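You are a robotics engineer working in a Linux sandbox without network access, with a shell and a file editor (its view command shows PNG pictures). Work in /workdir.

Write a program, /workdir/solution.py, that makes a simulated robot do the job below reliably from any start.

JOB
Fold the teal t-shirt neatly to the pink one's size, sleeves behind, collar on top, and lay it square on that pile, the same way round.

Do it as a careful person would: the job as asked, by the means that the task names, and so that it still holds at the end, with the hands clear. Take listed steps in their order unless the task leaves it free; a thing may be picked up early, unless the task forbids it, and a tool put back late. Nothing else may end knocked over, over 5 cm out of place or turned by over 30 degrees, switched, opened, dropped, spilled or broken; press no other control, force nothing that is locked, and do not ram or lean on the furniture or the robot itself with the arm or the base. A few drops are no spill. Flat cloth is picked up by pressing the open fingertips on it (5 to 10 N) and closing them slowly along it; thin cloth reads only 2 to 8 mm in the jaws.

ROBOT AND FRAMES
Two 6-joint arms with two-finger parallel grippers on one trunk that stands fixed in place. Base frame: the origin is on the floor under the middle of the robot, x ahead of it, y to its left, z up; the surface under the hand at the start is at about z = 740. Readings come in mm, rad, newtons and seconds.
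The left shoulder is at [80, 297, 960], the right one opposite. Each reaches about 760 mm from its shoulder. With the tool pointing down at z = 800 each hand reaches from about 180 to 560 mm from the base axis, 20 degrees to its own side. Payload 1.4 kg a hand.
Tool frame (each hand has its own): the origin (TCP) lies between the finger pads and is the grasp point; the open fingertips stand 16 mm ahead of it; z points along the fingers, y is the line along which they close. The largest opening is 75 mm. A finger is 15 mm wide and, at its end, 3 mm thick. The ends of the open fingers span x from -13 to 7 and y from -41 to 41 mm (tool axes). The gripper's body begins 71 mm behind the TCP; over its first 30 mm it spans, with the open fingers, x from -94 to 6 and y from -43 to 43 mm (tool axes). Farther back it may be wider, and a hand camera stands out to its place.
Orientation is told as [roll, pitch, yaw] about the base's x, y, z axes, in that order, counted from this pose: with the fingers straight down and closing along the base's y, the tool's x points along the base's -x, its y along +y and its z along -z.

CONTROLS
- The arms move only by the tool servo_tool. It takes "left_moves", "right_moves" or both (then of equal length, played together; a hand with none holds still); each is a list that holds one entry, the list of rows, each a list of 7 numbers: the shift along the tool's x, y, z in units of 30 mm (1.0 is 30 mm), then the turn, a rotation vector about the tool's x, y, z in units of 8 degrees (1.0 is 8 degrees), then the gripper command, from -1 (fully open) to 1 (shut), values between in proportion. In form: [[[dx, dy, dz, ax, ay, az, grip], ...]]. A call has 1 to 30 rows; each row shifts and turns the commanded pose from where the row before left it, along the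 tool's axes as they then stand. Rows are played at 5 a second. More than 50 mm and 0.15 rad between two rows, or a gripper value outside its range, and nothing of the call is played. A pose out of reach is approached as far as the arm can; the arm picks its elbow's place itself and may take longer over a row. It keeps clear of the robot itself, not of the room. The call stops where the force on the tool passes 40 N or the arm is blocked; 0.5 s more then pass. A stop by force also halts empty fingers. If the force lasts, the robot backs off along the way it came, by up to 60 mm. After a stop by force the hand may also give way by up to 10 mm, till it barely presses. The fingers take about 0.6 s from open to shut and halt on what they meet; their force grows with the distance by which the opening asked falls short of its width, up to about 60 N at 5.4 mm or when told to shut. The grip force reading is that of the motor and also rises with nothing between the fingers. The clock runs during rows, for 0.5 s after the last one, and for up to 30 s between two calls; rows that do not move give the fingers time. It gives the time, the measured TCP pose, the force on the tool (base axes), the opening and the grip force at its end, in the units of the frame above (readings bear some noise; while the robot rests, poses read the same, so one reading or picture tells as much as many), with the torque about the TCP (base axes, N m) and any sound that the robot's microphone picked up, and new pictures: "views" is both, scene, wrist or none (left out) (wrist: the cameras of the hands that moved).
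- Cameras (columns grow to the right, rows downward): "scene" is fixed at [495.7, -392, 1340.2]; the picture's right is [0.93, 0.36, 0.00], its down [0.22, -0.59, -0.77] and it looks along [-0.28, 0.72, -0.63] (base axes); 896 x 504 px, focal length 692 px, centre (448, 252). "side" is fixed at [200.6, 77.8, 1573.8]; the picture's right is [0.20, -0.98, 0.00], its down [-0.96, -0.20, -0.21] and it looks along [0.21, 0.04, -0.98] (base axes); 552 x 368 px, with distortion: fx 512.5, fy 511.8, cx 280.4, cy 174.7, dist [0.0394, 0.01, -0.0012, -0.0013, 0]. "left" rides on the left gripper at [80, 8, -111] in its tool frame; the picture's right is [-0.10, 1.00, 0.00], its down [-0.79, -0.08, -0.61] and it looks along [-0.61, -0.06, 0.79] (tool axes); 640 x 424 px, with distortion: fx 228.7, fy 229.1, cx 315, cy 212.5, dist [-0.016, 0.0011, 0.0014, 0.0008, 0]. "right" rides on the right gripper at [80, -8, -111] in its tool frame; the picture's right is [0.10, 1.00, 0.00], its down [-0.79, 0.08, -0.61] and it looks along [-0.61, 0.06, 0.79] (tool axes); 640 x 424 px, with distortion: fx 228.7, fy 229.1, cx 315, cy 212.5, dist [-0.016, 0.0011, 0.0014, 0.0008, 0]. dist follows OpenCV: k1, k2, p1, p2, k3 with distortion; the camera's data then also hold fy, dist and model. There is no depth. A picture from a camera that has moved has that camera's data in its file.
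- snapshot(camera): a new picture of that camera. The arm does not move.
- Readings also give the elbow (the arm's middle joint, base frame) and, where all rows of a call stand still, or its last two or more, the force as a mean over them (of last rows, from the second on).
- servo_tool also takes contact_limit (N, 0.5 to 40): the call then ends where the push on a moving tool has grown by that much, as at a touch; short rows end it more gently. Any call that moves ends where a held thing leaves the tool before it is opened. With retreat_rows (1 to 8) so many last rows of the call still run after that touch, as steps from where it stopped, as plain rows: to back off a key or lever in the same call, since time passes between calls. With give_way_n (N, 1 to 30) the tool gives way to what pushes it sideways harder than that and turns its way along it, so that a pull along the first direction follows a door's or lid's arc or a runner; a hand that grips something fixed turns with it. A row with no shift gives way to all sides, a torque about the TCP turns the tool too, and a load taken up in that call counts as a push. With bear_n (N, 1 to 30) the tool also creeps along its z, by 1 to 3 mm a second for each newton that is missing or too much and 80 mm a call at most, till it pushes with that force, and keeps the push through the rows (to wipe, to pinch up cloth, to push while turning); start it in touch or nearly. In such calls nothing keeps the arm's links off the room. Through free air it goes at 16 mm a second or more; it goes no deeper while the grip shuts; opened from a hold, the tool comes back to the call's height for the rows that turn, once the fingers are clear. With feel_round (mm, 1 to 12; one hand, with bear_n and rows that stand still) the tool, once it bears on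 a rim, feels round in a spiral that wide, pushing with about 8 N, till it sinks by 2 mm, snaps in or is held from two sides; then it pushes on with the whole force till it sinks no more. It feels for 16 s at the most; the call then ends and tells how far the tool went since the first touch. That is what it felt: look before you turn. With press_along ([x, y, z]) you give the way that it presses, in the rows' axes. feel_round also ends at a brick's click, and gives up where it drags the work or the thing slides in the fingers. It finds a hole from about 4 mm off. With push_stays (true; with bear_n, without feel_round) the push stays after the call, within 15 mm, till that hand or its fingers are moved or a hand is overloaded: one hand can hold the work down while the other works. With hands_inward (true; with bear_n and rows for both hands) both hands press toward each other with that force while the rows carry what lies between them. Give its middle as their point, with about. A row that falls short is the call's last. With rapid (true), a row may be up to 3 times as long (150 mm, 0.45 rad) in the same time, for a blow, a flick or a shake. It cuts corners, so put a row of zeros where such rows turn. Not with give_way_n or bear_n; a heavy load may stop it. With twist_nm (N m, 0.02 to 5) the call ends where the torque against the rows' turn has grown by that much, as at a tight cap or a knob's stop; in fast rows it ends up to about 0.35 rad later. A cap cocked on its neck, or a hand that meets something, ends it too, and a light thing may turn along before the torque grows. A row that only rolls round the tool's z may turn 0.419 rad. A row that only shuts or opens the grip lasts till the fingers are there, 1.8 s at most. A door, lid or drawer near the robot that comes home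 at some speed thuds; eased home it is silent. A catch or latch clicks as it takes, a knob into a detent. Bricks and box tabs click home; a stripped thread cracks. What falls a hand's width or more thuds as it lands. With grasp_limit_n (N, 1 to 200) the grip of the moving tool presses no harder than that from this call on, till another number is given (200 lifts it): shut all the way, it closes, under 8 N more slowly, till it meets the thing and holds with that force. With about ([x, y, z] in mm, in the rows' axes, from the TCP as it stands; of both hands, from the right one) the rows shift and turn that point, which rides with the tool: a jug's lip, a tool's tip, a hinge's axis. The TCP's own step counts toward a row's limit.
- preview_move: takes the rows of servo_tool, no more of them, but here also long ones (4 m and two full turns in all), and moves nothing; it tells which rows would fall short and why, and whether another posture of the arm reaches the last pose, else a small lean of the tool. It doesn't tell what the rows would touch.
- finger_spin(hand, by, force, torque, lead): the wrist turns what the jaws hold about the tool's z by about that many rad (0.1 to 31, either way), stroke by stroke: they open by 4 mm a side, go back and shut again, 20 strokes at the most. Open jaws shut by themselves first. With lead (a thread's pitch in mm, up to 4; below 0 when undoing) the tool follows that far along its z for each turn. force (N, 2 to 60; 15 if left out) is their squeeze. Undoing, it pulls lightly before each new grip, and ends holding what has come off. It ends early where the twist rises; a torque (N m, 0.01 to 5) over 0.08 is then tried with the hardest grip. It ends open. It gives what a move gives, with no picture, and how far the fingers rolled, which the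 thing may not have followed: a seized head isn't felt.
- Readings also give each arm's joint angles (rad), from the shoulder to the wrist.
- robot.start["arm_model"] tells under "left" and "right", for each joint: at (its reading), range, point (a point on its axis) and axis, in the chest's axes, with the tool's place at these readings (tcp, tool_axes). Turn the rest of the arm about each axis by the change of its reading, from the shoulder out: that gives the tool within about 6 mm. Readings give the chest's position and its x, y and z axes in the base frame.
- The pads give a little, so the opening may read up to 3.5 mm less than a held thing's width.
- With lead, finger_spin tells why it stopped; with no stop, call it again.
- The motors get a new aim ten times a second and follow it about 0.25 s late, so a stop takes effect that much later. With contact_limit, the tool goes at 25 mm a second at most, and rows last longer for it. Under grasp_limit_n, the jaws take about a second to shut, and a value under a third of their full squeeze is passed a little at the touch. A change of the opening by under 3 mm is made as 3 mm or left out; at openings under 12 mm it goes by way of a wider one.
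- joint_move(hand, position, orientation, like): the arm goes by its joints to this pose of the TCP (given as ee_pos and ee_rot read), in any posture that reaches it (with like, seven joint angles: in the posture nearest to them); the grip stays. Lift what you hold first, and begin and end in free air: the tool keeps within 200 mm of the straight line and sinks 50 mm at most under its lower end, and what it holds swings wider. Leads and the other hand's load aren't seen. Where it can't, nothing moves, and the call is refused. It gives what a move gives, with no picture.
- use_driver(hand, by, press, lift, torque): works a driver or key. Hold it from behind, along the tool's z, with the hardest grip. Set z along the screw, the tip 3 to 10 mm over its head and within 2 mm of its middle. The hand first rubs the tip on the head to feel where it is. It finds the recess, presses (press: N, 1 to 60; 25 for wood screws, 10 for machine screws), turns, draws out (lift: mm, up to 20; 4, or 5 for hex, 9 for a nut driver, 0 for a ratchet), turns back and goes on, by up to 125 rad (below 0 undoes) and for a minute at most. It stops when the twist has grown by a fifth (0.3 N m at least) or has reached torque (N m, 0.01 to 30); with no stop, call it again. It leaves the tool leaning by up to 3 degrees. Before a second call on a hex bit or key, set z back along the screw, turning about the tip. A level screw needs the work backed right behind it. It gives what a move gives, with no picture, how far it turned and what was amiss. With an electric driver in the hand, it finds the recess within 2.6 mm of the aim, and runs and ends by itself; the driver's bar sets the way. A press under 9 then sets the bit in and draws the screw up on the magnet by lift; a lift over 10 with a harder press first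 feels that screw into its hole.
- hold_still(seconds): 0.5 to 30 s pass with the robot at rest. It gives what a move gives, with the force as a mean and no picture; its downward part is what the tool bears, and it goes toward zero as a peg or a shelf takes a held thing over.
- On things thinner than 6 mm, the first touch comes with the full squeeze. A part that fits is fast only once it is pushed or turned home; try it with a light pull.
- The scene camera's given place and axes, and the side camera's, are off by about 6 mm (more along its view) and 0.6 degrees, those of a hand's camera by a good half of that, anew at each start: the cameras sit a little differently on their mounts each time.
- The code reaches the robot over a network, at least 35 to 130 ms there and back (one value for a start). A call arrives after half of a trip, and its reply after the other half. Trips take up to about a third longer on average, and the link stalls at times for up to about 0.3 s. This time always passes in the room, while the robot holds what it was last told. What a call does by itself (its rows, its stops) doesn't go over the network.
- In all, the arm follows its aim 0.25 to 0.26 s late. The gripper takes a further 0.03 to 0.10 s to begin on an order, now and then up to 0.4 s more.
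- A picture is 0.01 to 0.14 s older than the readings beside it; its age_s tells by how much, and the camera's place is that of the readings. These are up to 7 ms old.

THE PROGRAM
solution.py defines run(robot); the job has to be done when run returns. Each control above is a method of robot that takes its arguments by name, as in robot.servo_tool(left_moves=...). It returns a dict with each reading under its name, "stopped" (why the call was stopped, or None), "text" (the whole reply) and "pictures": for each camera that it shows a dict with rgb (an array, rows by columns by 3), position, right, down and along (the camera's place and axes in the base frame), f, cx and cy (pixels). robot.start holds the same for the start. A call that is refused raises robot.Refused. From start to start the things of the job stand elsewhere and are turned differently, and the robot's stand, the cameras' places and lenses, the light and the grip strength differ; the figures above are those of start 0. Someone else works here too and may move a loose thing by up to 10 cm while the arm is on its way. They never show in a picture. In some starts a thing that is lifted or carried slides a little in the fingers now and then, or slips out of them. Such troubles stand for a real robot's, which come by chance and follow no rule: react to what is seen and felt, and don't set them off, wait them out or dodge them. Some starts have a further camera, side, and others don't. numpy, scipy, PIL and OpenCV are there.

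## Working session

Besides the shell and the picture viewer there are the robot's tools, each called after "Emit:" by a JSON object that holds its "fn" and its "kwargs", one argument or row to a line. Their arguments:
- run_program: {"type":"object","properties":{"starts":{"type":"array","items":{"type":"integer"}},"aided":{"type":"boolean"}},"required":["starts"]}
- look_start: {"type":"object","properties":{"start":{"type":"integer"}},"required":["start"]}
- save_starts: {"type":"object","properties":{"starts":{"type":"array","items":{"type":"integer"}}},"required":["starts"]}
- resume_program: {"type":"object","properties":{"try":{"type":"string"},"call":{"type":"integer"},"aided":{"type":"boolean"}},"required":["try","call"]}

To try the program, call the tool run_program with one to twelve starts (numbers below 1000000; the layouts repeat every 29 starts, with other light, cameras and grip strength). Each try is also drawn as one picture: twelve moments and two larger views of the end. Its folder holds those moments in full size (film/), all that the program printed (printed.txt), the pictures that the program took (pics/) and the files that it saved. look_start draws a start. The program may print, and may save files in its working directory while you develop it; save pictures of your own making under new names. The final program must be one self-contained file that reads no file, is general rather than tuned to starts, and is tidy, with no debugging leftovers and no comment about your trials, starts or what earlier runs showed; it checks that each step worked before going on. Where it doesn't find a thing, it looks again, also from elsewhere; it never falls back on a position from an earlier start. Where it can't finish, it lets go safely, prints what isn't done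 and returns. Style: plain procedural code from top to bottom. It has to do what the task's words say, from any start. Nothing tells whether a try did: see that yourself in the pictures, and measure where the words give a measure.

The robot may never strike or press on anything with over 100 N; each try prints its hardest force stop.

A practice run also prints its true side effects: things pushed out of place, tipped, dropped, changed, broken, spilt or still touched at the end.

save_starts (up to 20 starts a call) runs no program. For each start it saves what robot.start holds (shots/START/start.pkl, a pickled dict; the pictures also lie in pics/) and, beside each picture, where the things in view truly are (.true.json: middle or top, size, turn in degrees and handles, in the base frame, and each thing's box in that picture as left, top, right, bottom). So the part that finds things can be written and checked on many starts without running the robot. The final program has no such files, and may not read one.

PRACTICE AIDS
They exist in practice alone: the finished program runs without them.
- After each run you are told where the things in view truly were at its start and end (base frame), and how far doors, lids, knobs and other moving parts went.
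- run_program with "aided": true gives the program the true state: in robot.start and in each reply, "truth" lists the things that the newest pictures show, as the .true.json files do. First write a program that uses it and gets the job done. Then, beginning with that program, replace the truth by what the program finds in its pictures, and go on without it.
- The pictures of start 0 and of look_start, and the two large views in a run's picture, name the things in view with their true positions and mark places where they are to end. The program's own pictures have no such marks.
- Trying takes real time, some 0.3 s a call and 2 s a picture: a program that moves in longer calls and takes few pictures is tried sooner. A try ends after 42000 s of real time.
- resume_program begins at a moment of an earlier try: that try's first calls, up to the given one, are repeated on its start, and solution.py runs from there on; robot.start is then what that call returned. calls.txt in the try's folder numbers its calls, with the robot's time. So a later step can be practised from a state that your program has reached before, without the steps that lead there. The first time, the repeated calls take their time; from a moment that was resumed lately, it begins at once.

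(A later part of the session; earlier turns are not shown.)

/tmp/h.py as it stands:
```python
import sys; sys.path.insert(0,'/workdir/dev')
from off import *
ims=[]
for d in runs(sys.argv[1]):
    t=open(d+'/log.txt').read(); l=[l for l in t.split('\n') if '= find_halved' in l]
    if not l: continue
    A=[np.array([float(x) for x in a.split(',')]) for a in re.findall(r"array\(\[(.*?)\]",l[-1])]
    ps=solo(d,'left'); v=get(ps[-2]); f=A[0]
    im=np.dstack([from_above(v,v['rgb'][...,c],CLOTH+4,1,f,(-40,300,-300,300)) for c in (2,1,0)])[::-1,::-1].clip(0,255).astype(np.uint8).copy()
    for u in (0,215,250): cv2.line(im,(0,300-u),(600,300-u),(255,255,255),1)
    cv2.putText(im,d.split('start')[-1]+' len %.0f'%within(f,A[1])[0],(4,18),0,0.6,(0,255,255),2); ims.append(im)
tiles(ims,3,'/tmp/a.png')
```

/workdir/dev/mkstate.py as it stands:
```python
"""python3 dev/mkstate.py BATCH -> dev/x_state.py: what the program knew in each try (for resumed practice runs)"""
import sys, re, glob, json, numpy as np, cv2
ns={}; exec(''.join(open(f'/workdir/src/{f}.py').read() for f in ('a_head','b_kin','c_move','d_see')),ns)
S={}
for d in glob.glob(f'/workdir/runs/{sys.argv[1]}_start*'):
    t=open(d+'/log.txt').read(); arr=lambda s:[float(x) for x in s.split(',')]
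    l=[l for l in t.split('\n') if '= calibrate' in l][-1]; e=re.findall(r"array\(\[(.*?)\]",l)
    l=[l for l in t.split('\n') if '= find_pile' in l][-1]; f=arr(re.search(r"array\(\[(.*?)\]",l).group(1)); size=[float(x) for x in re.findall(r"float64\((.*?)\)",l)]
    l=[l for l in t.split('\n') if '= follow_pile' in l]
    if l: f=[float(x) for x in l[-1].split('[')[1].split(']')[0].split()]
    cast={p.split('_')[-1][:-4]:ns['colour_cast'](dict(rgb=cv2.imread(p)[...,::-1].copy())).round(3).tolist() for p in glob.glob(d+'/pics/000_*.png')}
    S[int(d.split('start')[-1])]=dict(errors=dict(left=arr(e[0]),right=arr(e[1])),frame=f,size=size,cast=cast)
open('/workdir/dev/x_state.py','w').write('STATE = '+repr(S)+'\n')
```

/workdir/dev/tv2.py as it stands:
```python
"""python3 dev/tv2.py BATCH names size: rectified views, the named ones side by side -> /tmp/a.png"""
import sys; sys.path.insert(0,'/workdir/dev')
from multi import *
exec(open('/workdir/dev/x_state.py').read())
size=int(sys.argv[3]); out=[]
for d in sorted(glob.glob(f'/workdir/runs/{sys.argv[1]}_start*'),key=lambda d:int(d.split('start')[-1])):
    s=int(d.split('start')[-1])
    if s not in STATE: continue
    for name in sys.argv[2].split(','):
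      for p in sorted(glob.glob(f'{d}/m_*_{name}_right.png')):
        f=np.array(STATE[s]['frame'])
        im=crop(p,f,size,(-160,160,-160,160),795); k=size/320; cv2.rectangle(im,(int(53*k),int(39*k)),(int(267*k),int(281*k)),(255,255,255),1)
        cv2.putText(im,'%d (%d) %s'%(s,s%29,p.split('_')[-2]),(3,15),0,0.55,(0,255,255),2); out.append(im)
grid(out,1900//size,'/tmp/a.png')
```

Emit:
{"fn": "run_program", "kwargs": {
  "starts": [117,118,129,136,138,142,143,119,123,133,141,128]
}}

```text
start 117: the program ran to its end; ended at 260 s after 137 calls; force stops 0; side effects: none; picture: runs/033_start117/film.png
truly, at the start (base frame, mm): teal t-shirt middle [432.0, 127.0, 742.0], its own corners (two of the hem, then the upper outer ends) [[169.0, 304.0, 742.0], [176.0, -61.0, 743.0], [564.0, -145.0, 743.0], [553.0, 404.0, 743.0]], the middle of its top edge [656.0, 132.0, 742.0], 100% lying open; folded pink t-shirt middle [324.0, -346.0, 771.0], turned -90.0 degrees; folded grey t-shirt middle [321.0, -343.0, 750.0], turned -92.0 degrees
truly, at the end (base frame, mm): teal t-shirt middle [309.0, -348.0, 795.0], its own corners (two of the hem, then the upper outer ends) [[422.0, -263.0, 783.0], [394.0, -339.0, 783.0], [299.0, -299.0, 782.0], [383.0, -297.0, 783.0]], the middle of its top edge [428.0, -363.0, 787.0], 29% lying open; folded pink t-shirt middle [324.0, -346.0, 771.0], turned -90.0 degrees; folded grey t-shirt middle [321.0, -343.0, 750.0], turned -92.0 degrees
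truly, parts that move: white card box inner wall turns from 90 (shut) to 0 (open) degrees: 0 at the start, 0 to 0 on the way, 0 at the end; white card box wall top turns from 90 (shut) to 0 (open) degrees: 0 at the start, 0 to 0 on the way, 0 at the end; white card box right front ear turns from 90 (shut) to 0 (open) degrees: 0 at the start, 0 to 0 on the way, 0 at the end; white card box front wall turns from 90 (shut) to 0 (open) degrees: -0 at the start, -0 to -0 on the way, -0 at the end; white card box left front ear turns from 90 (shut) to 0 (open) degrees: 0 at the start, 0 to 0 on the way, 0 at the end; white card box right side turns from 90 (shut) to 0 (open) degrees: 0 at the start, 0 to 0 on the way, 0 at the end; white card box left side turns from 90 (shut) to 0 (open) degrees: 0 at the start, 0 to 0 on the way, 0 at the end; white card box back wall turns from 90 (shut) to 0 (open) degrees: -0 at the start, -0 to -0 on the way, -0 at the end
Its far, left, near and right edges lie -7, 9, 9 and -4 mm beyond those of the pink shirt; its collar is -17 mm off the middle.
Its far, left, near and right edges lie 0, 6, 3 and 5 mm beyond those of the pink shirt; its collar is -7 mm off the middle.
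Its far, left, near and right edges lie 1, 5, 13 and 3 mm beyond those of the pink shirt; its collar is -18 mm off the middle.
Done: the teal t-shirt lies folded on the pile.

start 118: the program ran to its end; ended at 180 s after 101 calls; force stops 0; side effects: none; picture: runs/033_start118/film.png
truly, at the start (base frame, mm): teal t-shirt middle [475.0, 139.0, 742.0], its own corners (two of the hem, then the upper outer ends) [[227.0, 337.0, 742.0], [205.0, -27.0, 743.0], [585.0, -142.0, 743.0], [618.0, 405.0, 743.0]], the middle of its top edge [699.0, 125.0, 742.0], 100% lying open; folded pink t-shirt middle [348.0, -340.0, 771.0], turned -86.0 degrees; folded grey t-shirt middle [348.0, -334.0, 750.0], turned -88.0 degrees
truly, at the end (base frame, mm): teal t-shirt middle [331.0, -331.0, 795.0], its own corners (two of the hem, then the upper outer ends) [[452.0, -242.0, 783.0], [455.0, -331.0, 783.0], [339.0, -286.0, 782.0], [377.0, -348.0, 793.0]], the middle of its top edge [433.0, -331.0, 797.0], 28% lying open; folded pink t-shirt middle [348.0, -340.0, 771.0], turned -86.0 degrees; folded grey t-shirt middle [348.0, -334.0, 750.0], turned -88.0 degrees
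truly, parts that move: white card box inner wall turns from 90 (shut) to 0 (open) degrees: 0 at the start, 0 to 0 on the way, 0 at the end; white card box wall top turns from 90 (shut) to 0 (open) degrees: 0 at the start, 0 to 0 on the way, 0 at the end; white card box front wall turns from 90 (shut) to 0 (open) degrees: -0 at the start, -0 to -0 on the way, -0 at the end; white card box left front ear turns from 90 (shut) to 0 (open) degrees: 0 at the start, 0 to 0 on the way, 0 at the end; white card box left side turns from 90 (shut) to 0 (open) degrees: 0 at the start, 0 to 0 on the way, 0 at the end; white card box left back ear turns from 90 (shut) to 0 (open) degrees: 0 at the start, 0 to 0 on the way, 0 at the end; white card box right front ear turns from 90 (shut) to 0 (open) degrees: 0 at the start, 0 to 0 on the way, 0 at the end; white card box right side turns from 90 (shut) to 0 (open) degrees: 0 at the start, 0 to 0 on the way, 0 at the end
Its far, left, near and right edges lie -1, 0, 16 and -7 mm beyond those of the pink shirt; its collar is -7 mm off the middle.
Its far, left, near and right edges lie 0, 9, 18 and -10 mm beyond those of the pink shirt; its collar is 1 mm off the middle.
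Done: the teal t-shirt lies folded on the pile.

start 129: the program ran to its end; ended at 278 s after 160 calls; force stops 0; side effects: none; picture: runs/033_start129/film.png
truly, at the start (base frame, mm): teal t-shirt middle [473.0, 185.0, 742.0], its own corners (two of the hem, then the upper outer ends) [[210.0, 363.0, 742.0], [217.0, -2.0, 743.0], [605.0, -87.0, 743.0], [595.0, 461.0, 743.0]], the middle of its top edge [697.0, 189.0, 742.0], 100% lying open; folded pink t-shirt middle [500.0, -288.0, 771.0], turned -84.0 degrees; folded grey t-shirt middle [500.0, -281.0, 750.0], turned -86.0 degrees; white card box inner wall middle [363.0, -438.0, 741.0], turned to 0.0 degrees (shut 90.0, open 0.0)
truly, at the end (base frame, mm): teal t-shirt middle [476.0, -291.0, 794.0], its own corners (two of the hem, then the upper outer ends) [[573.0, -169.0, 778.0], [531.0, -256.0, 783.0], [450.0, -239.0, 782.0], [541.0, -219.0, 784.0]], the middle of its top edge [591.0, -291.0, 786.0], 29% lying open; folded pink t-shirt middle [500.0, -288.0, 771.0], turned -84.0 degrees; folded grey t-shirt middle [500.0, -281.0, 750.0], turned -86.0 degrees; white card box inner wall middle [363.0, -438.0, 741.0], turned to 0.0 degrees (shut 90.0, open 0.0)
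truly, parts that move: white card box inner wall turns from 90 (shut) to 0 (open) degrees: 0 at the start, 0 to 0 on the way, 0 at the end; white card box right front ear turns from 90 (shut) to 0 (open) degrees: 0 at the start, 0 to 0 on the way, 0 at the end; white card box wall top turns from 90 (shut) to 0 (open) degrees: 0 at the start, 0 to 0 on the way, 0 at the end; white card box front wall turns from 90 (shut) to 0 (open) degrees: -0 at the start, -0 to -0 on the way, -0 at the end; white card box right side turns from 90 (shut) to 0 (open) degrees: 0 at the start, 0 to 0 on the way, 0 at the end; white card box left front ear turns from 90 (shut) to 0 (open) degrees: 0 at the start, 0 to 0 on the way, 0 at the end; white card box right back ear turns from 90 (shut) to 0 (open) degrees: 0 at the start, 0 to 0 on the way, 0 at the end; white card box left side turns from 90 (shut) to 0 (open) degrees: 0 at the start, 0 to 0 on the way, 0 at the end
Its far, left, near and right edges lie -28, 11, 30 and -6 mm beyond those of the pink shirt; its collar is -29 mm off the middle.
Its far, left, near and right edges lie -13, 15, 9 and -1 mm beyond those of the pink shirt; its collar is -16 mm off the middle.
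Its far, left, near and right edges lie -8, 12, 5 and 17 mm beyond those of the pink shirt; its collar is -18 mm off the middle.
Not done: it is not of the pink shirt's size; it has a pleat.

start 136: the program ran to its end; ended at 249 s after 134 calls; force stops 0; side effects: none; picture: runs/033_start136/film.png
truly, at the start (base frame, mm): teal t-shirt middle [487.0, 140.0, 742.0], its own corners (two of the hem, then the upper outer ends) [[233.0, 330.0, 742.0], [222.0, -35.0, 743.0], [606.0, -139.0, 743.0], [622.0, 410.0, 743.0]], the middle of its top edge [711.0, 133.0, 742.0], 100% lying open; folded pink t-shirt middle [441.0, -340.0, 771.0], turned -86.0 degrees; folded grey t-shirt middle [440.0, -334.0, 750.0], turned -89.0 degrees
truly, at the end (base frame, mm): teal t-shirt middle [428.0, -335.0, 794.0], its own corners (two of the hem, then the upper outer ends) [[523.0, -221.0, 772.0], [543.0, -339.0, 783.0], [439.0, -281.0, 783.0], [480.0, -311.0, 783.0]], the middle of its top edge [531.0, -324.0, 789.0], 29% lying open; folded pink t-shirt middle [440.0, -341.0, 771.0], turned -87.0 degrees; folded grey t-shirt middle [440.0, -335.0, 750.0], turned -89.0 degrees
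truly, parts that move: white card box inner wall turns from 90 (shut) to 0 (open) degrees: 0 at the start, 0 to 0 on the way, 0 at the end; white card box wall top turns from 90 (shut) to 0 (open) degrees: 0 at the start, 0 to 0 on the way, 0 at the end; white card box front wall turns from 90 (shut) to 0 (open) degrees: -0 at the start, -0 to -0 on the way, -0 at the end; white card box left front ear turns from 90 (shut) to 0 (open) degrees: 0 at the start, 0 to 0 on the way, 0 at the end; white card box left side turns from 90 (shut) to 0 (open) degrees: 0 at the start, 0 to 0 on the way, 0 at the end; white card box back wall turns from 90 (shut) to 0 (open) degrees: -0 at the start, -0 to -0 on the way, -0 at the end; white card box left back ear turns from 90 (shut) to 0 (open) degrees: 0 at the start, 0 to 0 on the way, 0 at the end; white card box right front ear turns from 90 (shut) to 0 (open) degrees: 0 at the start, 0 to 0 on the way, 0 at the end
Its far, left, near and right edges lie 17, 3, -5 and 1 mm beyond those of the pink shirt; its collar is -7 mm off the middle.
Its far, left, near and right edges lie 10, 14, -6 and 13 mm beyond those of the pink shirt; its collar is 0 mm off the middle.
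Its far, left, near and right edges lie 5, 8, 1 and 1 mm beyond those of the pink shirt; its collar is -14 mm off the middle.
Done: the teal t-shirt lies folded on the pile.

start 138: the program ran to its end; ended at 230 s after 122 calls; force stops 0; side effects: none; picture: runs/033_start138/film.png
truly, at the start (base frame, mm): teal t-shirt middle [483.0, 137.0, 742.0], its own corners (two of the hem, then the upper outer ends) [[241.0, 342.0, 742.0], [208.0, -21.0, 743.0], [585.0, -148.0, 742.0], [634.0, 399.0, 742.0]], the middle of its top edge [706.0, 117.0, 742.0], 100% lying open; folded pink t-shirt middle [335.0, -330.0, 771.0], turned -81.0 degrees; folded grey t-shirt middle [335.0, -321.0, 750.0], turned -84.0 degrees
truly, at the end (base frame, mm): teal t-shirt middle [322.0, -335.0, 793.0], its own corners (two of the hem, then the upper outer ends) [[417.0, -218.0, 783.0], [424.0, -325.0, 783.0], [306.0, -299.0, 783.0], [372.0, -287.0, 782.0]], the middle of its top edge [436.0, -320.0, 795.0], 30% lying open; folded pink t-shirt middle [335.0, -330.0, 771.0], turned -81.0 degrees; folded grey t-shirt middle [335.0, -321.0, 750.0], turned -84.0 degrees
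truly, parts that move: white card box inner wall turns from 90 (shut) to 0 (open) degrees: 0 at the start, 0 to 0 on the way, 0 at the end; white card box wall top turns from 90 (shut) to 0 (open) degrees: 0 at the start, 0 to 0 on the way, 0 at the end; white card box front wall turns from 90 (shut) to 0 (open) degrees: -0 at the start, -0 to -0 on the way, -0 at the end; white card box left front ear turns from 90 (shut) to 0 (open) degrees: 0 at the start, 0 to 0 on the way, 0 at the end; white card box left side turns from 90 (shut) to 0 (open) degrees: 0 at the start, 0 to 0 on the way, 0 at the end; white card box left back ear turns from 90 (shut) to 0 (open) degrees: 0 at the start, 0 to 0 on the way, 0 at the end; white card box back wall turns from 90 (shut) to 0 (open) degrees: -0 at the start, -0 to -0 on the way, -0 at the end; white card box right front ear turns from 90 (shut) to 0 (open) degrees: 0 at the start, 0 to 0 on the way, 0 at the end
Its far, left, near and right edges lie 7, 9, 0 and 0 mm beyond those of the pink shirt; its collar is 13 mm off the middle.
Its far, left, near and right edges lie -2, 9, 4 and 12 mm beyond those of the pink shirt; its collar is -1 mm off the middle.
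Its far, left, near and right edges lie -2, 16, 3 and 16 mm beyond those of the pink shirt; its collar is -6 mm off the middle.
Not done: it is not of the pink shirt's size.

start 142: the program ran to its end; ended at 182 s after 101 calls; force stops 0; side effects: none; picture: runs/033_start142/film.png
truly, at the start (base frame, mm): teal t-shirt middle [447.0, 95.0, 742.0], its own corners (two of the hem, then the upper outer ends) [[187.0, 277.0, 742.0], [187.0, -87.0, 743.0], [574.0, -179.0, 743.0], [574.0, 369.0, 743.0]], the middle of its top edge [671.0, 95.0, 742.0], 100% lying open; folded pink t-shirt middle [360.0, -336.0, 771.0], turned -76.0 degrees; folded grey t-shirt middle [359.0, -326.0, 750.0], turned -79.0 degrees
truly, at the end (base frame, mm): teal t-shirt middle [353.0, -337.0, 792.0], its own corners (two of the hem, then the upper outer ends) [[450.0, -211.0, 776.0], [470.0, -317.0, 783.0], [337.0, -301.0, 782.0], [387.0, -285.0, 782.0]], the middle of its top edge [461.0, -315.0, 796.0], 31% lying open; folded pink t-shirt middle [360.0, -336.0, 771.0], turned -76.0 degrees; folded grey t-shirt middle [359.0, -326.0, 750.0], turned -79.0 degrees
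truly, parts that move: white card box inner wall turns from 90 (shut) to 0 (open) degrees: 0 at the start, 0 to 0 on the way, 0 at the end; white card box wall top turns from 90 (shut) to 0 (open) degrees: 0 at the start, 0 to 0 on the way, 0 at the end; white card box front wall turns from 90 (shut) to 0 (open) degrees: -0 at the start, -0 to -0 on the way, -0 at the end; white card box left front ear turns from 90 (shut) to 0 (open) degrees: 0 at the start, 0 to 0 on the way, 0 at the end; white card box left side turns from 90 (shut) to 0 (open) degrees: 0 at the start, 0 to 0 on the way, 0 at the end; white card box back wall turns from 90 (shut) to 0 (open) degrees: -0 at the start, -0 to -0 on the way, -0 at the end; white card box left back ear turns from 90 (shut) to 0 (open) degrees: 0 at the start, 0 to 0 on the way, 0 at the end; white card box right front ear turns from 90 (shut) to 0 (open) degrees: 0 at the start, 0 to 0 on the way, 0 at the end
Its far, left, near and right edges lie 10, 3, -1 and 1 mm beyond those of the pink shirt; its collar is -9 mm off the middle.
Its far, left, near and right edges lie 8, 10, 0 and 4 mm beyond those of the pink shirt; its collar is -2 mm off the middle.
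Done: the teal t-shirt lies folded on the pile.

start 143: the program ran to its end; ended at 169 s after 101 calls; force stops 0; side effects: none; picture: runs/033_start143/film.png
truly, at the start (base frame, mm): teal t-shirt middle [545.0, 167.0, 742.0], its own corners (two of the hem, then the upper outer ends) [[285.0, 349.0, 742.0], [285.0, -15.0, 743.0], [672.0, -108.0, 742.0], [672.0, 441.0, 743.0]], the middle of its top edge [769.0, 167.0, 742.0], 100% lying open; folded pink t-shirt middle [463.0, -305.0, 771.0], turned -89.0 degrees; folded grey t-shirt middle [460.0, -301.0, 750.0], turned -92.0 degrees; white card box inner wall middle [413.0, -438.0, 741.0], turned to 0.0 degrees (shut 90.0, open 0.0); white card box wall top middle [413.0, -460.0, 741.0], turned to 0.0 degrees (shut 90.0, open 0.0)
truly, at the end (base frame, mm): teal t-shirt middle [451.0, -292.0, 791.0], its own corners (two of the hem, then the upper outer ends) [[562.0, -221.0, 783.0], [573.0, -304.0, 783.0], [473.0, -241.0, 782.0], [488.0, -294.0, 787.0]], the middle of its top edge [568.0, -284.0, 791.0], 29% lying open; folded pink t-shirt middle [463.0, -305.0, 771.0], turned -89.0 degrees; folded grey t-shirt middle [460.0, -301.0, 750.0], turned -92.0 degrees
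truly, parts that move: white card box inner wall turns from 90 (shut) to 0 (open) degrees: 0 at the start, 0 to 0 on the way, 0 at the end; white card box wall top turns from 90 (shut) to 0 (open) degrees: 0 at the start, 0 to 0 on the way, 0 at the end; white card box right front ear turns from 90 (shut) to 0 (open) degrees: 0 at the start, 0 to 0 on the way, 0 at the end; white card box right side turns from 90 (shut) to 0 (open) degrees: 0 at the start, 0 to 0 on the way, 0 at the end; white card box front wall turns from 90 (shut) to 0 (open) degrees: -0 at the start, -0 to -0 on the way, -0 at the end; white card box right back ear turns from 90 (shut) to 0 (open) degrees: 0 at the start, 0 to 0 on the way, 0 at the end; white card box left front ear turns from 90 (shut) to 0 (open) degrees: 0 at the start, 0 to 0 on the way, 0 at the end; white card box back wall turns from 90 (shut) to 0 (open) degrees: -0 at the start, -0 to -0 on the way, -0 at the end
Its far, left, near and right edges lie 14, 18, 0 and -14 mm beyond those of the pink shirt; its collar is 9 mm off the middle.
Its far, left, near and right edges lie 12, 17, 11 and -7 mm beyond those of the pink shirt; its collar is 11 mm off the middle.
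Done: the teal t-shirt lies folded on the pile.

start 119: the program ran to its end; ended at 234 s after 134 calls; force stops 0; side effects: none; picture: runs/033_start119/film.png
truly, at the start (base frame, mm): teal t-shirt middle [451.0, 185.0, 742.0], its own corners (two of the hem, then the upper outer ends) [[183.0, 354.0, 742.0], [201.0, -10.0, 743.0], [592.0, -82.0, 742.0], [564.0, 466.0, 743.0]], the middle of its top edge [675.0, 197.0, 742.0], 100% lying open; folded pink t-shirt middle [388.0, -301.0, 771.0], turned -100.0 degrees; folded grey t-shirt middle [386.0, -303.0, 750.0], turned -102.0 degrees
truly, at the end (base frame, mm): teal t-shirt middle [361.0, -301.0, 792.0], its own corners (two of the hem, then the upper outer ends) [[501.0, -238.0, 783.0], [421.0, -305.0, 783.0], [306.0, -269.0, 782.0], [427.0, -290.0, 784.0]], the middle of its top edge [481.0, -327.0, 789.0], 29% lying open; folded pink t-shirt middle [388.0, -300.0, 771.0], turned -100.0 degrees; folded grey t-shirt middle [386.0, -303.0, 750.0], turned -102.0 degrees; white card box inner wall middle [313.0, -438.0, 741.0], turned to 0.0 degrees (shut 90.0, open 0.0)
truly, parts that move: white card box inner wall turns from 90 (shut) to 0 (open) degrees: 0 at the start, 0 to 0 on the way, 0 at the end; white card box wall top turns from 90 (shut) to 0 (open) degrees: 0 at the start, 0 to 0 on the way, 0 at the end; white card box right front ear turns from 90 (shut) to 0 (open) degrees: 0 at the start, 0 to 0 on the way, 0 at the end; white card box front wall turns from 90 (shut) to 0 (open) degrees: -0 at the start, -0 to -0 on the way, -0 at the end; white card box left front ear turns from 90 (shut) to 0 (open) degrees: 0 at the start, 0 to 0 on the way, 0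 at the end; white card box left side turns from 90 (shut) to 0 (open) degrees: 0 at the start, 0 to 0 on the way, 0 at the end; white card box back wall turns from 90 (shut) to 0 (open) degrees: -0 at the start, -0 to -0 on the way, -0 at the end; white card box left back ear turns from 90 (shut) to 0 (open) degrees: 0 at the start, 0 to 0 on the way, 0 at the end
Its far, left, near and right edges lie -5, 4, 5 and -6 mm beyond those of the pink shirt; its collar is -30 mm off the middle.
Its far, left, near and right edges lie -6, 3, 3 and 22 mm beyond those of the pink shirt; its collar is -21 mm off the middle.
Its far, left, near and right edges lie -6, -6, 12 and 24 mm beyond those of the pink shirt; its collar is -22 mm off the middle.
Not done: it has a pleat.

start 123: the program ran to its end; ended at 262 s after 147 calls; force stops 0; side effects: none; picture: runs/033_start123/film.png
truly, at the start (base frame, mm): teal t-shirt middle [434.0, 131.0, 742.0], its own corners (two of the hem, then the upper outer ends) [[169.0, 305.0, 742.0], [181.0, -60.0, 743.0], [570.0, -139.0, 742.0], [552.0, 410.0, 743.0]], the middle of its top edge [658.0, 138.0, 742.0], 100% lying open; folded pink t-shirt middle [391.0, -349.0, 771.0], turned -89.0 degrees; folded grey t-shirt middle [388.0, -346.0, 750.0], turned -92.0 degrees
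truly, at the end (base frame, mm): teal t-shirt middle [382.0, -351.0, 793.0], its own corners (two of the hem, then the upper outer ends) [[476.0, -251.0, 783.0], [501.0, -380.0, 783.0], [394.0, -312.0, 783.0], [436.0, -327.0, 782.0]], the middle of its top edge [494.0, -334.0, 789.0], 29% lying open; folded pink t-shirt middle [390.0, -350.0, 771.0], turned -90.0 degrees; folded grey t-shirt middle [388.0, -346.0, 750.0], turned -92.0 degrees
truly, parts that move: white card box inner wall turns from 90 (shut) to 0 (open) degrees: 0 at the start, 0 to 0 on the way, 0 at the end; white card box wall top turns from 90 (shut) to 0 (open) degrees: 0 at the start, 0 to 0 on the way, 0 at the end; white card box front wall turns from 90 (shut) to 0 (open) degrees: -0 at the start, -0 to -0 on the way, -0 at the end; white card box left front ear turns from 90 (shut) to 0 (open) degrees: 0 at the start, 0 to 0 on the way, 0 at the end; white card box left side turns from 90 (shut) to 0 (open) degrees: 0 at the start, 0 to 0 on the way, 0 at the end; white card box left back ear turns from 90 (shut) to 0 (open) degrees: 0 at the start, 0 to 0 on the way, 0 at the end; white card box back wall turns from 90 (shut) to 0 (open) degrees: -0 at the start, -0 to -0 on the way, -0 at the end; white card box right front ear turns from 90 (shut) to 0 (open) degrees: 0 at the start, 0 to 0 on the way, 0 at the end
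Its far, left, near and right edges lie 5, 26, 4 and 1 mm beyond those of the pink shirt; its collar is -7 mm off the middle.
Its far, left, near and right edges lie 6, 20, 6 and 17 mm beyond those of the pink shirt; its collar is 0 mm off the middle.
Its far, left, near and right edges lie 9, 20, 3 and 13 mm beyond those of the pink shirt; its collar is 0 mm off the middle.
Not done: it is not of the pink shirt's size.

start 133: the program ran to its end; ended at 173 s after 101 calls; force stops 0; side effects: none; picture: runs/033_start133/film.png
truly, at the start (base frame, mm): teal t-shirt middle [473.0, 132.0, 742.0], its own corners (two of the hem, then the upper outer ends) [[218.0, 320.0, 742.0], [209.0, -45.0, 743.0], [594.0, -146.0, 743.0], [606.0, 403.0, 743.0]], the middle of its top edge [697.0, 126.0, 742.0], 100% lying open; folded pink t-shirt middle [433.0, -314.0, 771.0], turned -101.0 degrees; folded grey t-shirt middle [431.0, -316.0, 750.0], turned -104.0 degrees
truly, at the end (base frame, mm): teal t-shirt middle [422.0, -300.0, 792.0], its own corners (two of the hem, then the upper outer ends) [[556.0, -266.0, 783.0], [532.0, -327.0, 783.0], [425.0, -242.0, 782.0], [475.0, -283.0, 782.0]], the middle of its top edge [531.0, -337.0, 794.0], 29% lying open; folded pink t-shirt middle [433.0, -314.0, 771.0], turned -101.0 degrees; folded grey t-shirt middle [431.0, -316.0, 750.0], turned -104.0 degrees
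truly, parts that move: white card box inner wall turns from 90 (shut) to 0 (open) degrees: 0 at the start, 0 to 0 on the way, 0 at the end; white card box wall top turns from 90 (shut) to 0 (open) degrees: 0 at the start, 0 to 0 on the way, 0 at the end; white card box front wall turns from 90 (shut) to 0 (open) degrees: -0 at the start, -0 to -0 on the way, -0 at the end; white card box left front ear turns from 90 (shut) to 0 (open) degrees: 0 at the start, 0 to 0 on the way, 0 at the end; white card box left side turns from 90 (shut) to 0 (open) degrees: 0 at the start, 0 to 0 on the way, 0 at the end; white card box back wall turns from 90 (shut) to 0 (open) degrees: -0 at the start, -0 to -0 on the way, -0 at the end; white card box left back ear turns from 90 (shut) to 0 (open) degrees: 0 at the start, 0 to 0 on the way, 0 at the end; white card box right front ear turns from 90 (shut) to 0 (open) degrees: 0 at the start, 0 to 0 on the way, 0 at the end
Its far, left, near and right edges lie 4, 6, 4 and -7 mm beyond those of the pink shirt; its collar is -13 mm off the middle.
Its far, left, near and right edges lie 2, 20, 3 and -6 mm beyond those of the pink shirt; its collar is -11 mm off the middle.
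Done: the teal t-shirt lies folded on the pile.

start 141: the program ran to its end; ended at 254 s after 134 calls; force stops 0; side effects: none; picture: runs/033_start141/film.png
truly, at the start (base frame, mm): teal t-shirt middle [524.0, 132.0, 742.0], its own corners (two of the hem, then the upper outer ends) [[276.0, 331.0, 742.0], [253.0, -33.0, 743.0], [633.0, -150.0, 743.0], [668.0, 398.0, 743.0]], the middle of its top edge [748.0, 118.0, 742.0], 100% lying open; folded pink t-shirt middle [442.0, -330.0, 771.0], turned -97.0 degrees; folded grey t-shirt middle [440.0, -333.0, 750.0], turned -100.0 degrees
truly, at the end (base frame, mm): teal t-shirt middle [429.0, -324.0, 793.0], its own corners (two of the hem, then the upper outer ends) [[556.0, -255.0, 784.0], [524.0, -324.0, 783.0], [428.0, -269.0, 782.0], [500.0, -283.0, 783.0]], the middle of its top edge [535.0, -347.0, 791.0], 28% lying open; folded pink t-shirt middle [441.0, -331.0, 771.0], turned -98.0 degrees; folded grey t-shirt middle [439.0, -334.0, 750.0], turned -101.0 degrees
truly, parts that move: white card box inner wall turns from 90 (shut) to 0 (open) degrees: 0 at the start, 0 to 0 on the way, 0 at the end; white card box wall top turns from 90 (shut) to 0 (open) degrees: 0 at the start, 0 to 0 on the way, 0 at the end; white card box front wall turns from 90 (shut) to 0 (open) degrees: -0 at the start, -0 to -0 on the way, -0 at the end; white card box left front ear turns from 90 (shut) to 0 (open) degrees: 0 at the start, 0 to 0 on the way, 0 at the end; white card box left side turns from 90 (shut) to 0 (open) degrees: 0 at the start, 0 to 0 on the way, 0 at the end; white card box left back ear turns from 90 (shut) to 0 (open) degrees: 0 at the start, 0 to 0 on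 the way, 0 at the end; white card box back wall turns from 90 (shut) to 0 (open) degrees: -0 at the start, -0 to -0 on the way, -0 at the end; white card box right front ear turns from 90 (shut) to 0 (open) degrees: 0 at the start, 0 to 0 on the way, 0 at the end
Its far, left, near and right edges lie -5, -3, 17 and -8 mm beyond those of the pink shirt; its collar is -14 mm off the middle.
Its far, left, near and right edges lie 1, 5, 0 and 1 mm beyond those of the pink shirt; its collar is 1 mm off the middle.
Its far, left, near and right edges lie -1, 11, 4 and 2 mm beyond those of the pink shirt; its collar is -12 mm off the middle.
Not done: it has a pleat.

start 128: the program ran to its end; ended at 222 s after 127 calls; force stops 0; side effects: none; picture: runs/033_start128/film.png
truly, at the start (base frame, mm): teal t-shirt middle [447.0, 95.0, 742.0], its own corners (two of the hem, then the upper outer ends) [[187.0, 277.0, 742.0], [187.0, -87.0, 743.0], [574.0, -179.0, 743.0], [574.0, 369.0, 743.0]], the middle of its top edge [671.0, 95.0, 742.0], 100% lying open; folded pink t-shirt middle [310.0, -289.0, 771.0], turned -90.0 degrees; folded grey t-shirt middle [308.0, -287.0, 750.0], turned -93.0 degrees
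truly, at the end (base frame, mm): teal t-shirt middle [304.0, -290.0, 793.0], its own corners (two of the hem, then the upper outer ends) [[404.0, -199.0, 783.0], [423.0, -311.0, 783.0], [326.0, -253.0, 782.0], [347.0, -278.0, 783.0]], the middle of its top edge [417.0, -276.0, 788.0], 30% lying open; folded pink t-shirt middle [310.0, -289.0, 771.0], turned -90.0 degrees; folded grey t-shirt middle [308.0, -287.0, 750.0], turned -93.0 degrees
truly, parts that move: white card box inner wall turns from 90 (shut) to 0 (open) degrees: 0 at the start, 0 to 0 on the way, 0 at the end; white card box wall top turns from 90 (shut) to 0 (open) degrees: 0 at the start, 0 to 0 on the way, 0 at the end; white card box front wall turns from 90 (shut) to 0 (open) degrees: -0 at the start, -0 to -0 on the way, -0 at the end; white card box left front ear turns from 90 (shut) to 0 (open) degrees: 0 at the start, 0 to 0 on the way, 0 at the end; white card box left side turns from 90 (shut) to 0 (open) degrees: 0 at the start, 0 to 0 on the way, 0 at the end; white card box left back ear turns from 90 (shut) to 0 (open) degrees: 0 at the start, 0 to 0 on the way, 0 at the end; white card box right front ear turns from 90 (shut) to 0 (open) degrees: 0 at the start, 0 to 0 on the way, 0 at the end; white card box right side turns from 90 (shut) to 0 (open) degrees: 0 at the start, 0 to 0 on the way, 0 at the end
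Its far, left, near and right edges lie 4, 0, 6 and 0 mm beyond those of the pink shirt; its collar is 0 mm off the middle.
Its far, left, near and right edges lie 13, 12, 0 and 0 mm beyond those of the pink shirt; its collar is 6 mm off the middle.
Its far, left, near and right edges lie 15, 16, 1 and 3 mm beyond those of the pink shirt; its collar is 5 mm off the middle.
Done: the teal t-shirt lies folded on the pile.
```

```bash
cd /workdir; python3 dev/mkstate.py 033; python3 dev/tv2.py 033 'i?,end' 316; for d in runs/033_start*; do echo $d sw $(grep -h widest $d/log.txt | tail -n +2 | awk '{print $3}') r $(grep -h "pinch/shift" $d/log.txt | tail -n +3 | awk '{for(i=1;i<=NF;i++) if($i=="w") printf "%s:%s ", $4, $(i+1)}'); grep -h "inspect i\|inspect end" $d/log.txt | cut -c12-130; done; cp /tmp/a.png /tmp/b.png; python3 /tmp/h.py 033
```

```text
runs/033_start117 sw -56.0 -56.0 -60.0 r l:3.1 r:3.9 r:4.2 r:4.5
 i1 [0.19, 0.39, 0.38, 0.32, 0.63, 2.87] [ 9.7 -4.9 -2.9]
 i2 [0.47, 0.27, 0.26, 0.28, 0.25, 2.42] [3.5 5.1 3. ]
 end [0.61, 0.54, 0.35, 0.2, 0.64, 0.6] [13.5  1.8  7.2]
runs/033_start118 sw -62.0 r l:3.9 r:5.4
 i1 [0.61, 0.65, 0.54, 0.37, 0.28, 0.16] [ 16.3 -20.1  -2.5]
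 end [0.7, 0.73, 0.47, 0.21, 0.05, 0.21] [ 18.3 -20.1  -5. ]
runs/033_start119 sw -84.0 -90.0 -65.0 r l:3.5 r:4.5 r:5.2 r:4.5
 i1 [0.06, 0.24, 0.19, 0.15, 1.09, 4.57] [  5.7 -10.6  -1.4]
 i2 [1.03, 0.89, 0.98, 1.11, 0.75, 4.86] [ 3.6 20.1 -4.4]
 end [0.72, 0.96, 0.64, 0.71, 0.81, 5.03] [11.5 22.1  7.8]
runs/033_start123 sw -84.0 -78.0 -62.0 r l:3.0 r:2.3 r:22.4 r:4.5 r:6.6 r:6.8
 i1 [1.11, 1.07, 0.64, 0.42, 0.27, 0.72] [ 1.8  0.8 -0. ]
 i2 [1.53, 0.84, 0.55, 0.48, 0.0, 0.25] [ 4.1 17.3  5.9]
 end [1.34, 0.8, 0.5, 0.4, 0.01, 0.2] [-0.1 13.3  6.2]
runs/033_start128 sw -84.0 -80.0 r l:3.1 r:4.9 r:6.3
 i1 [0.43, 0.25, 0.24, 0.24, 0.01, 1.13] [ 6.3 -0.6 -1.2]
 i2 [0.52, 0.55, 0.4, 0.23, 0.21, 0.22] [-1.9 -0.6  2.6]
 end [0.81, 0.66, 0.46, 0.12, 0.21, 0.21] [-0.1  3.4  5. ]
runs/033_start129 sw -78.0 -65.0 -64.0 r l:3.8 r:2.9 r:21.8 r:3.1 r:22.1 r:4.8 r:4.1 r:6.0
 i1 [0.22, 1.2, 0.77, 0.41, 1.04, 3.21] [ 30.  -12.3  -1.1]
 i2 [0.54, 0.61, 0.35, 0.33, 0.6, 3.81] [ 8.5 -1.7 -7.3]
 end [1.2, 0.72, 0.54, 0.46, 0.67, 3.32] [ 5.2 17.9  6.6]
runs/033_start133 sw -84.0 r l:2.6 r:5.9
 i1 [0.38, 0.31, 0.28, 0.23, 0.5, 0.83] [ 4.8 -7.9 -6.5]
 end [0.57, 0.81, 0.41, 0.36, 0.42, 0.57] [ 3.3 -6.  -7.2]
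runs/033_start136 sw -58.0 -60.0 -62.0 r l:3.7 r:6.5 r:6.5 r:6.5
 i1 [0.5, 0.71, 0.17, 0.15, 0.28, 0.92] [-5.2 -1.4  3.6]
 i2 [1.11, 0.58, 0.56, 0.59, 0.0, 0.94] [-8.2 13.4  3.6]
 end [0.38, 0.32, 0.24, 0.18, 0.51, 0.21] [ 1.1  1.5 -0.7]
runs/033_start138 sw -58.0 -61.0 r l:4.0 r:4.7 r:5.4
 i1 [0.4, 0.4, 0.39, 0.35, 0.47, 4.56] [-5.2  0.1 -6.7]
 i2 [0.88, 0.5, 0.54, 0.51, 0.07, 0.46] [ 4.1 12.4  1.2]
 end [1.33, 0.67, 0.55, 0.54, 0.22, 0.3] [ 3.2 16.7  5.1]
runs/033_start141 sw -84.0 -76.0 -82.0 r l:3.5 r:5.4 r:6.1 r:5.1
 i1 [0.5, 0.7, 0.4, 0.24, 0.52, 1.62] [ 17.6 -19.2  -3.3]
 i2 [0.26, 0.21, 0.28, 0.24, 0.06, 1.59] [-8.1  1.3  1.7]
 end [0.56, 0.45, 0.25, 0.19, 0.45, 2.72] [4.9 2.8 4.3]
runs/033_start142 sw -72.0 r l:3.3 r:4.2
 i1 [0.35, 0.4, 0.21, 0.19, 0.35, 0.2] [-1.4  1.6  1.1]
 end [0.59, 0.41, 0.31, 0.2, 0.08, 0.2] [0.4 4.4 2. ]
runs/033_start143 sw -78.0 r l:4.3 r:5.6
 i1 [0.61, 0.72, 0.4, 0.25, 0.36, 0.19] [ -0.5 -14.9 -14. ]
 end [0.99, 0.72, 0.48, 0.32, 0.41, 0.19] [  0.9  -7.9 -12.1]
```

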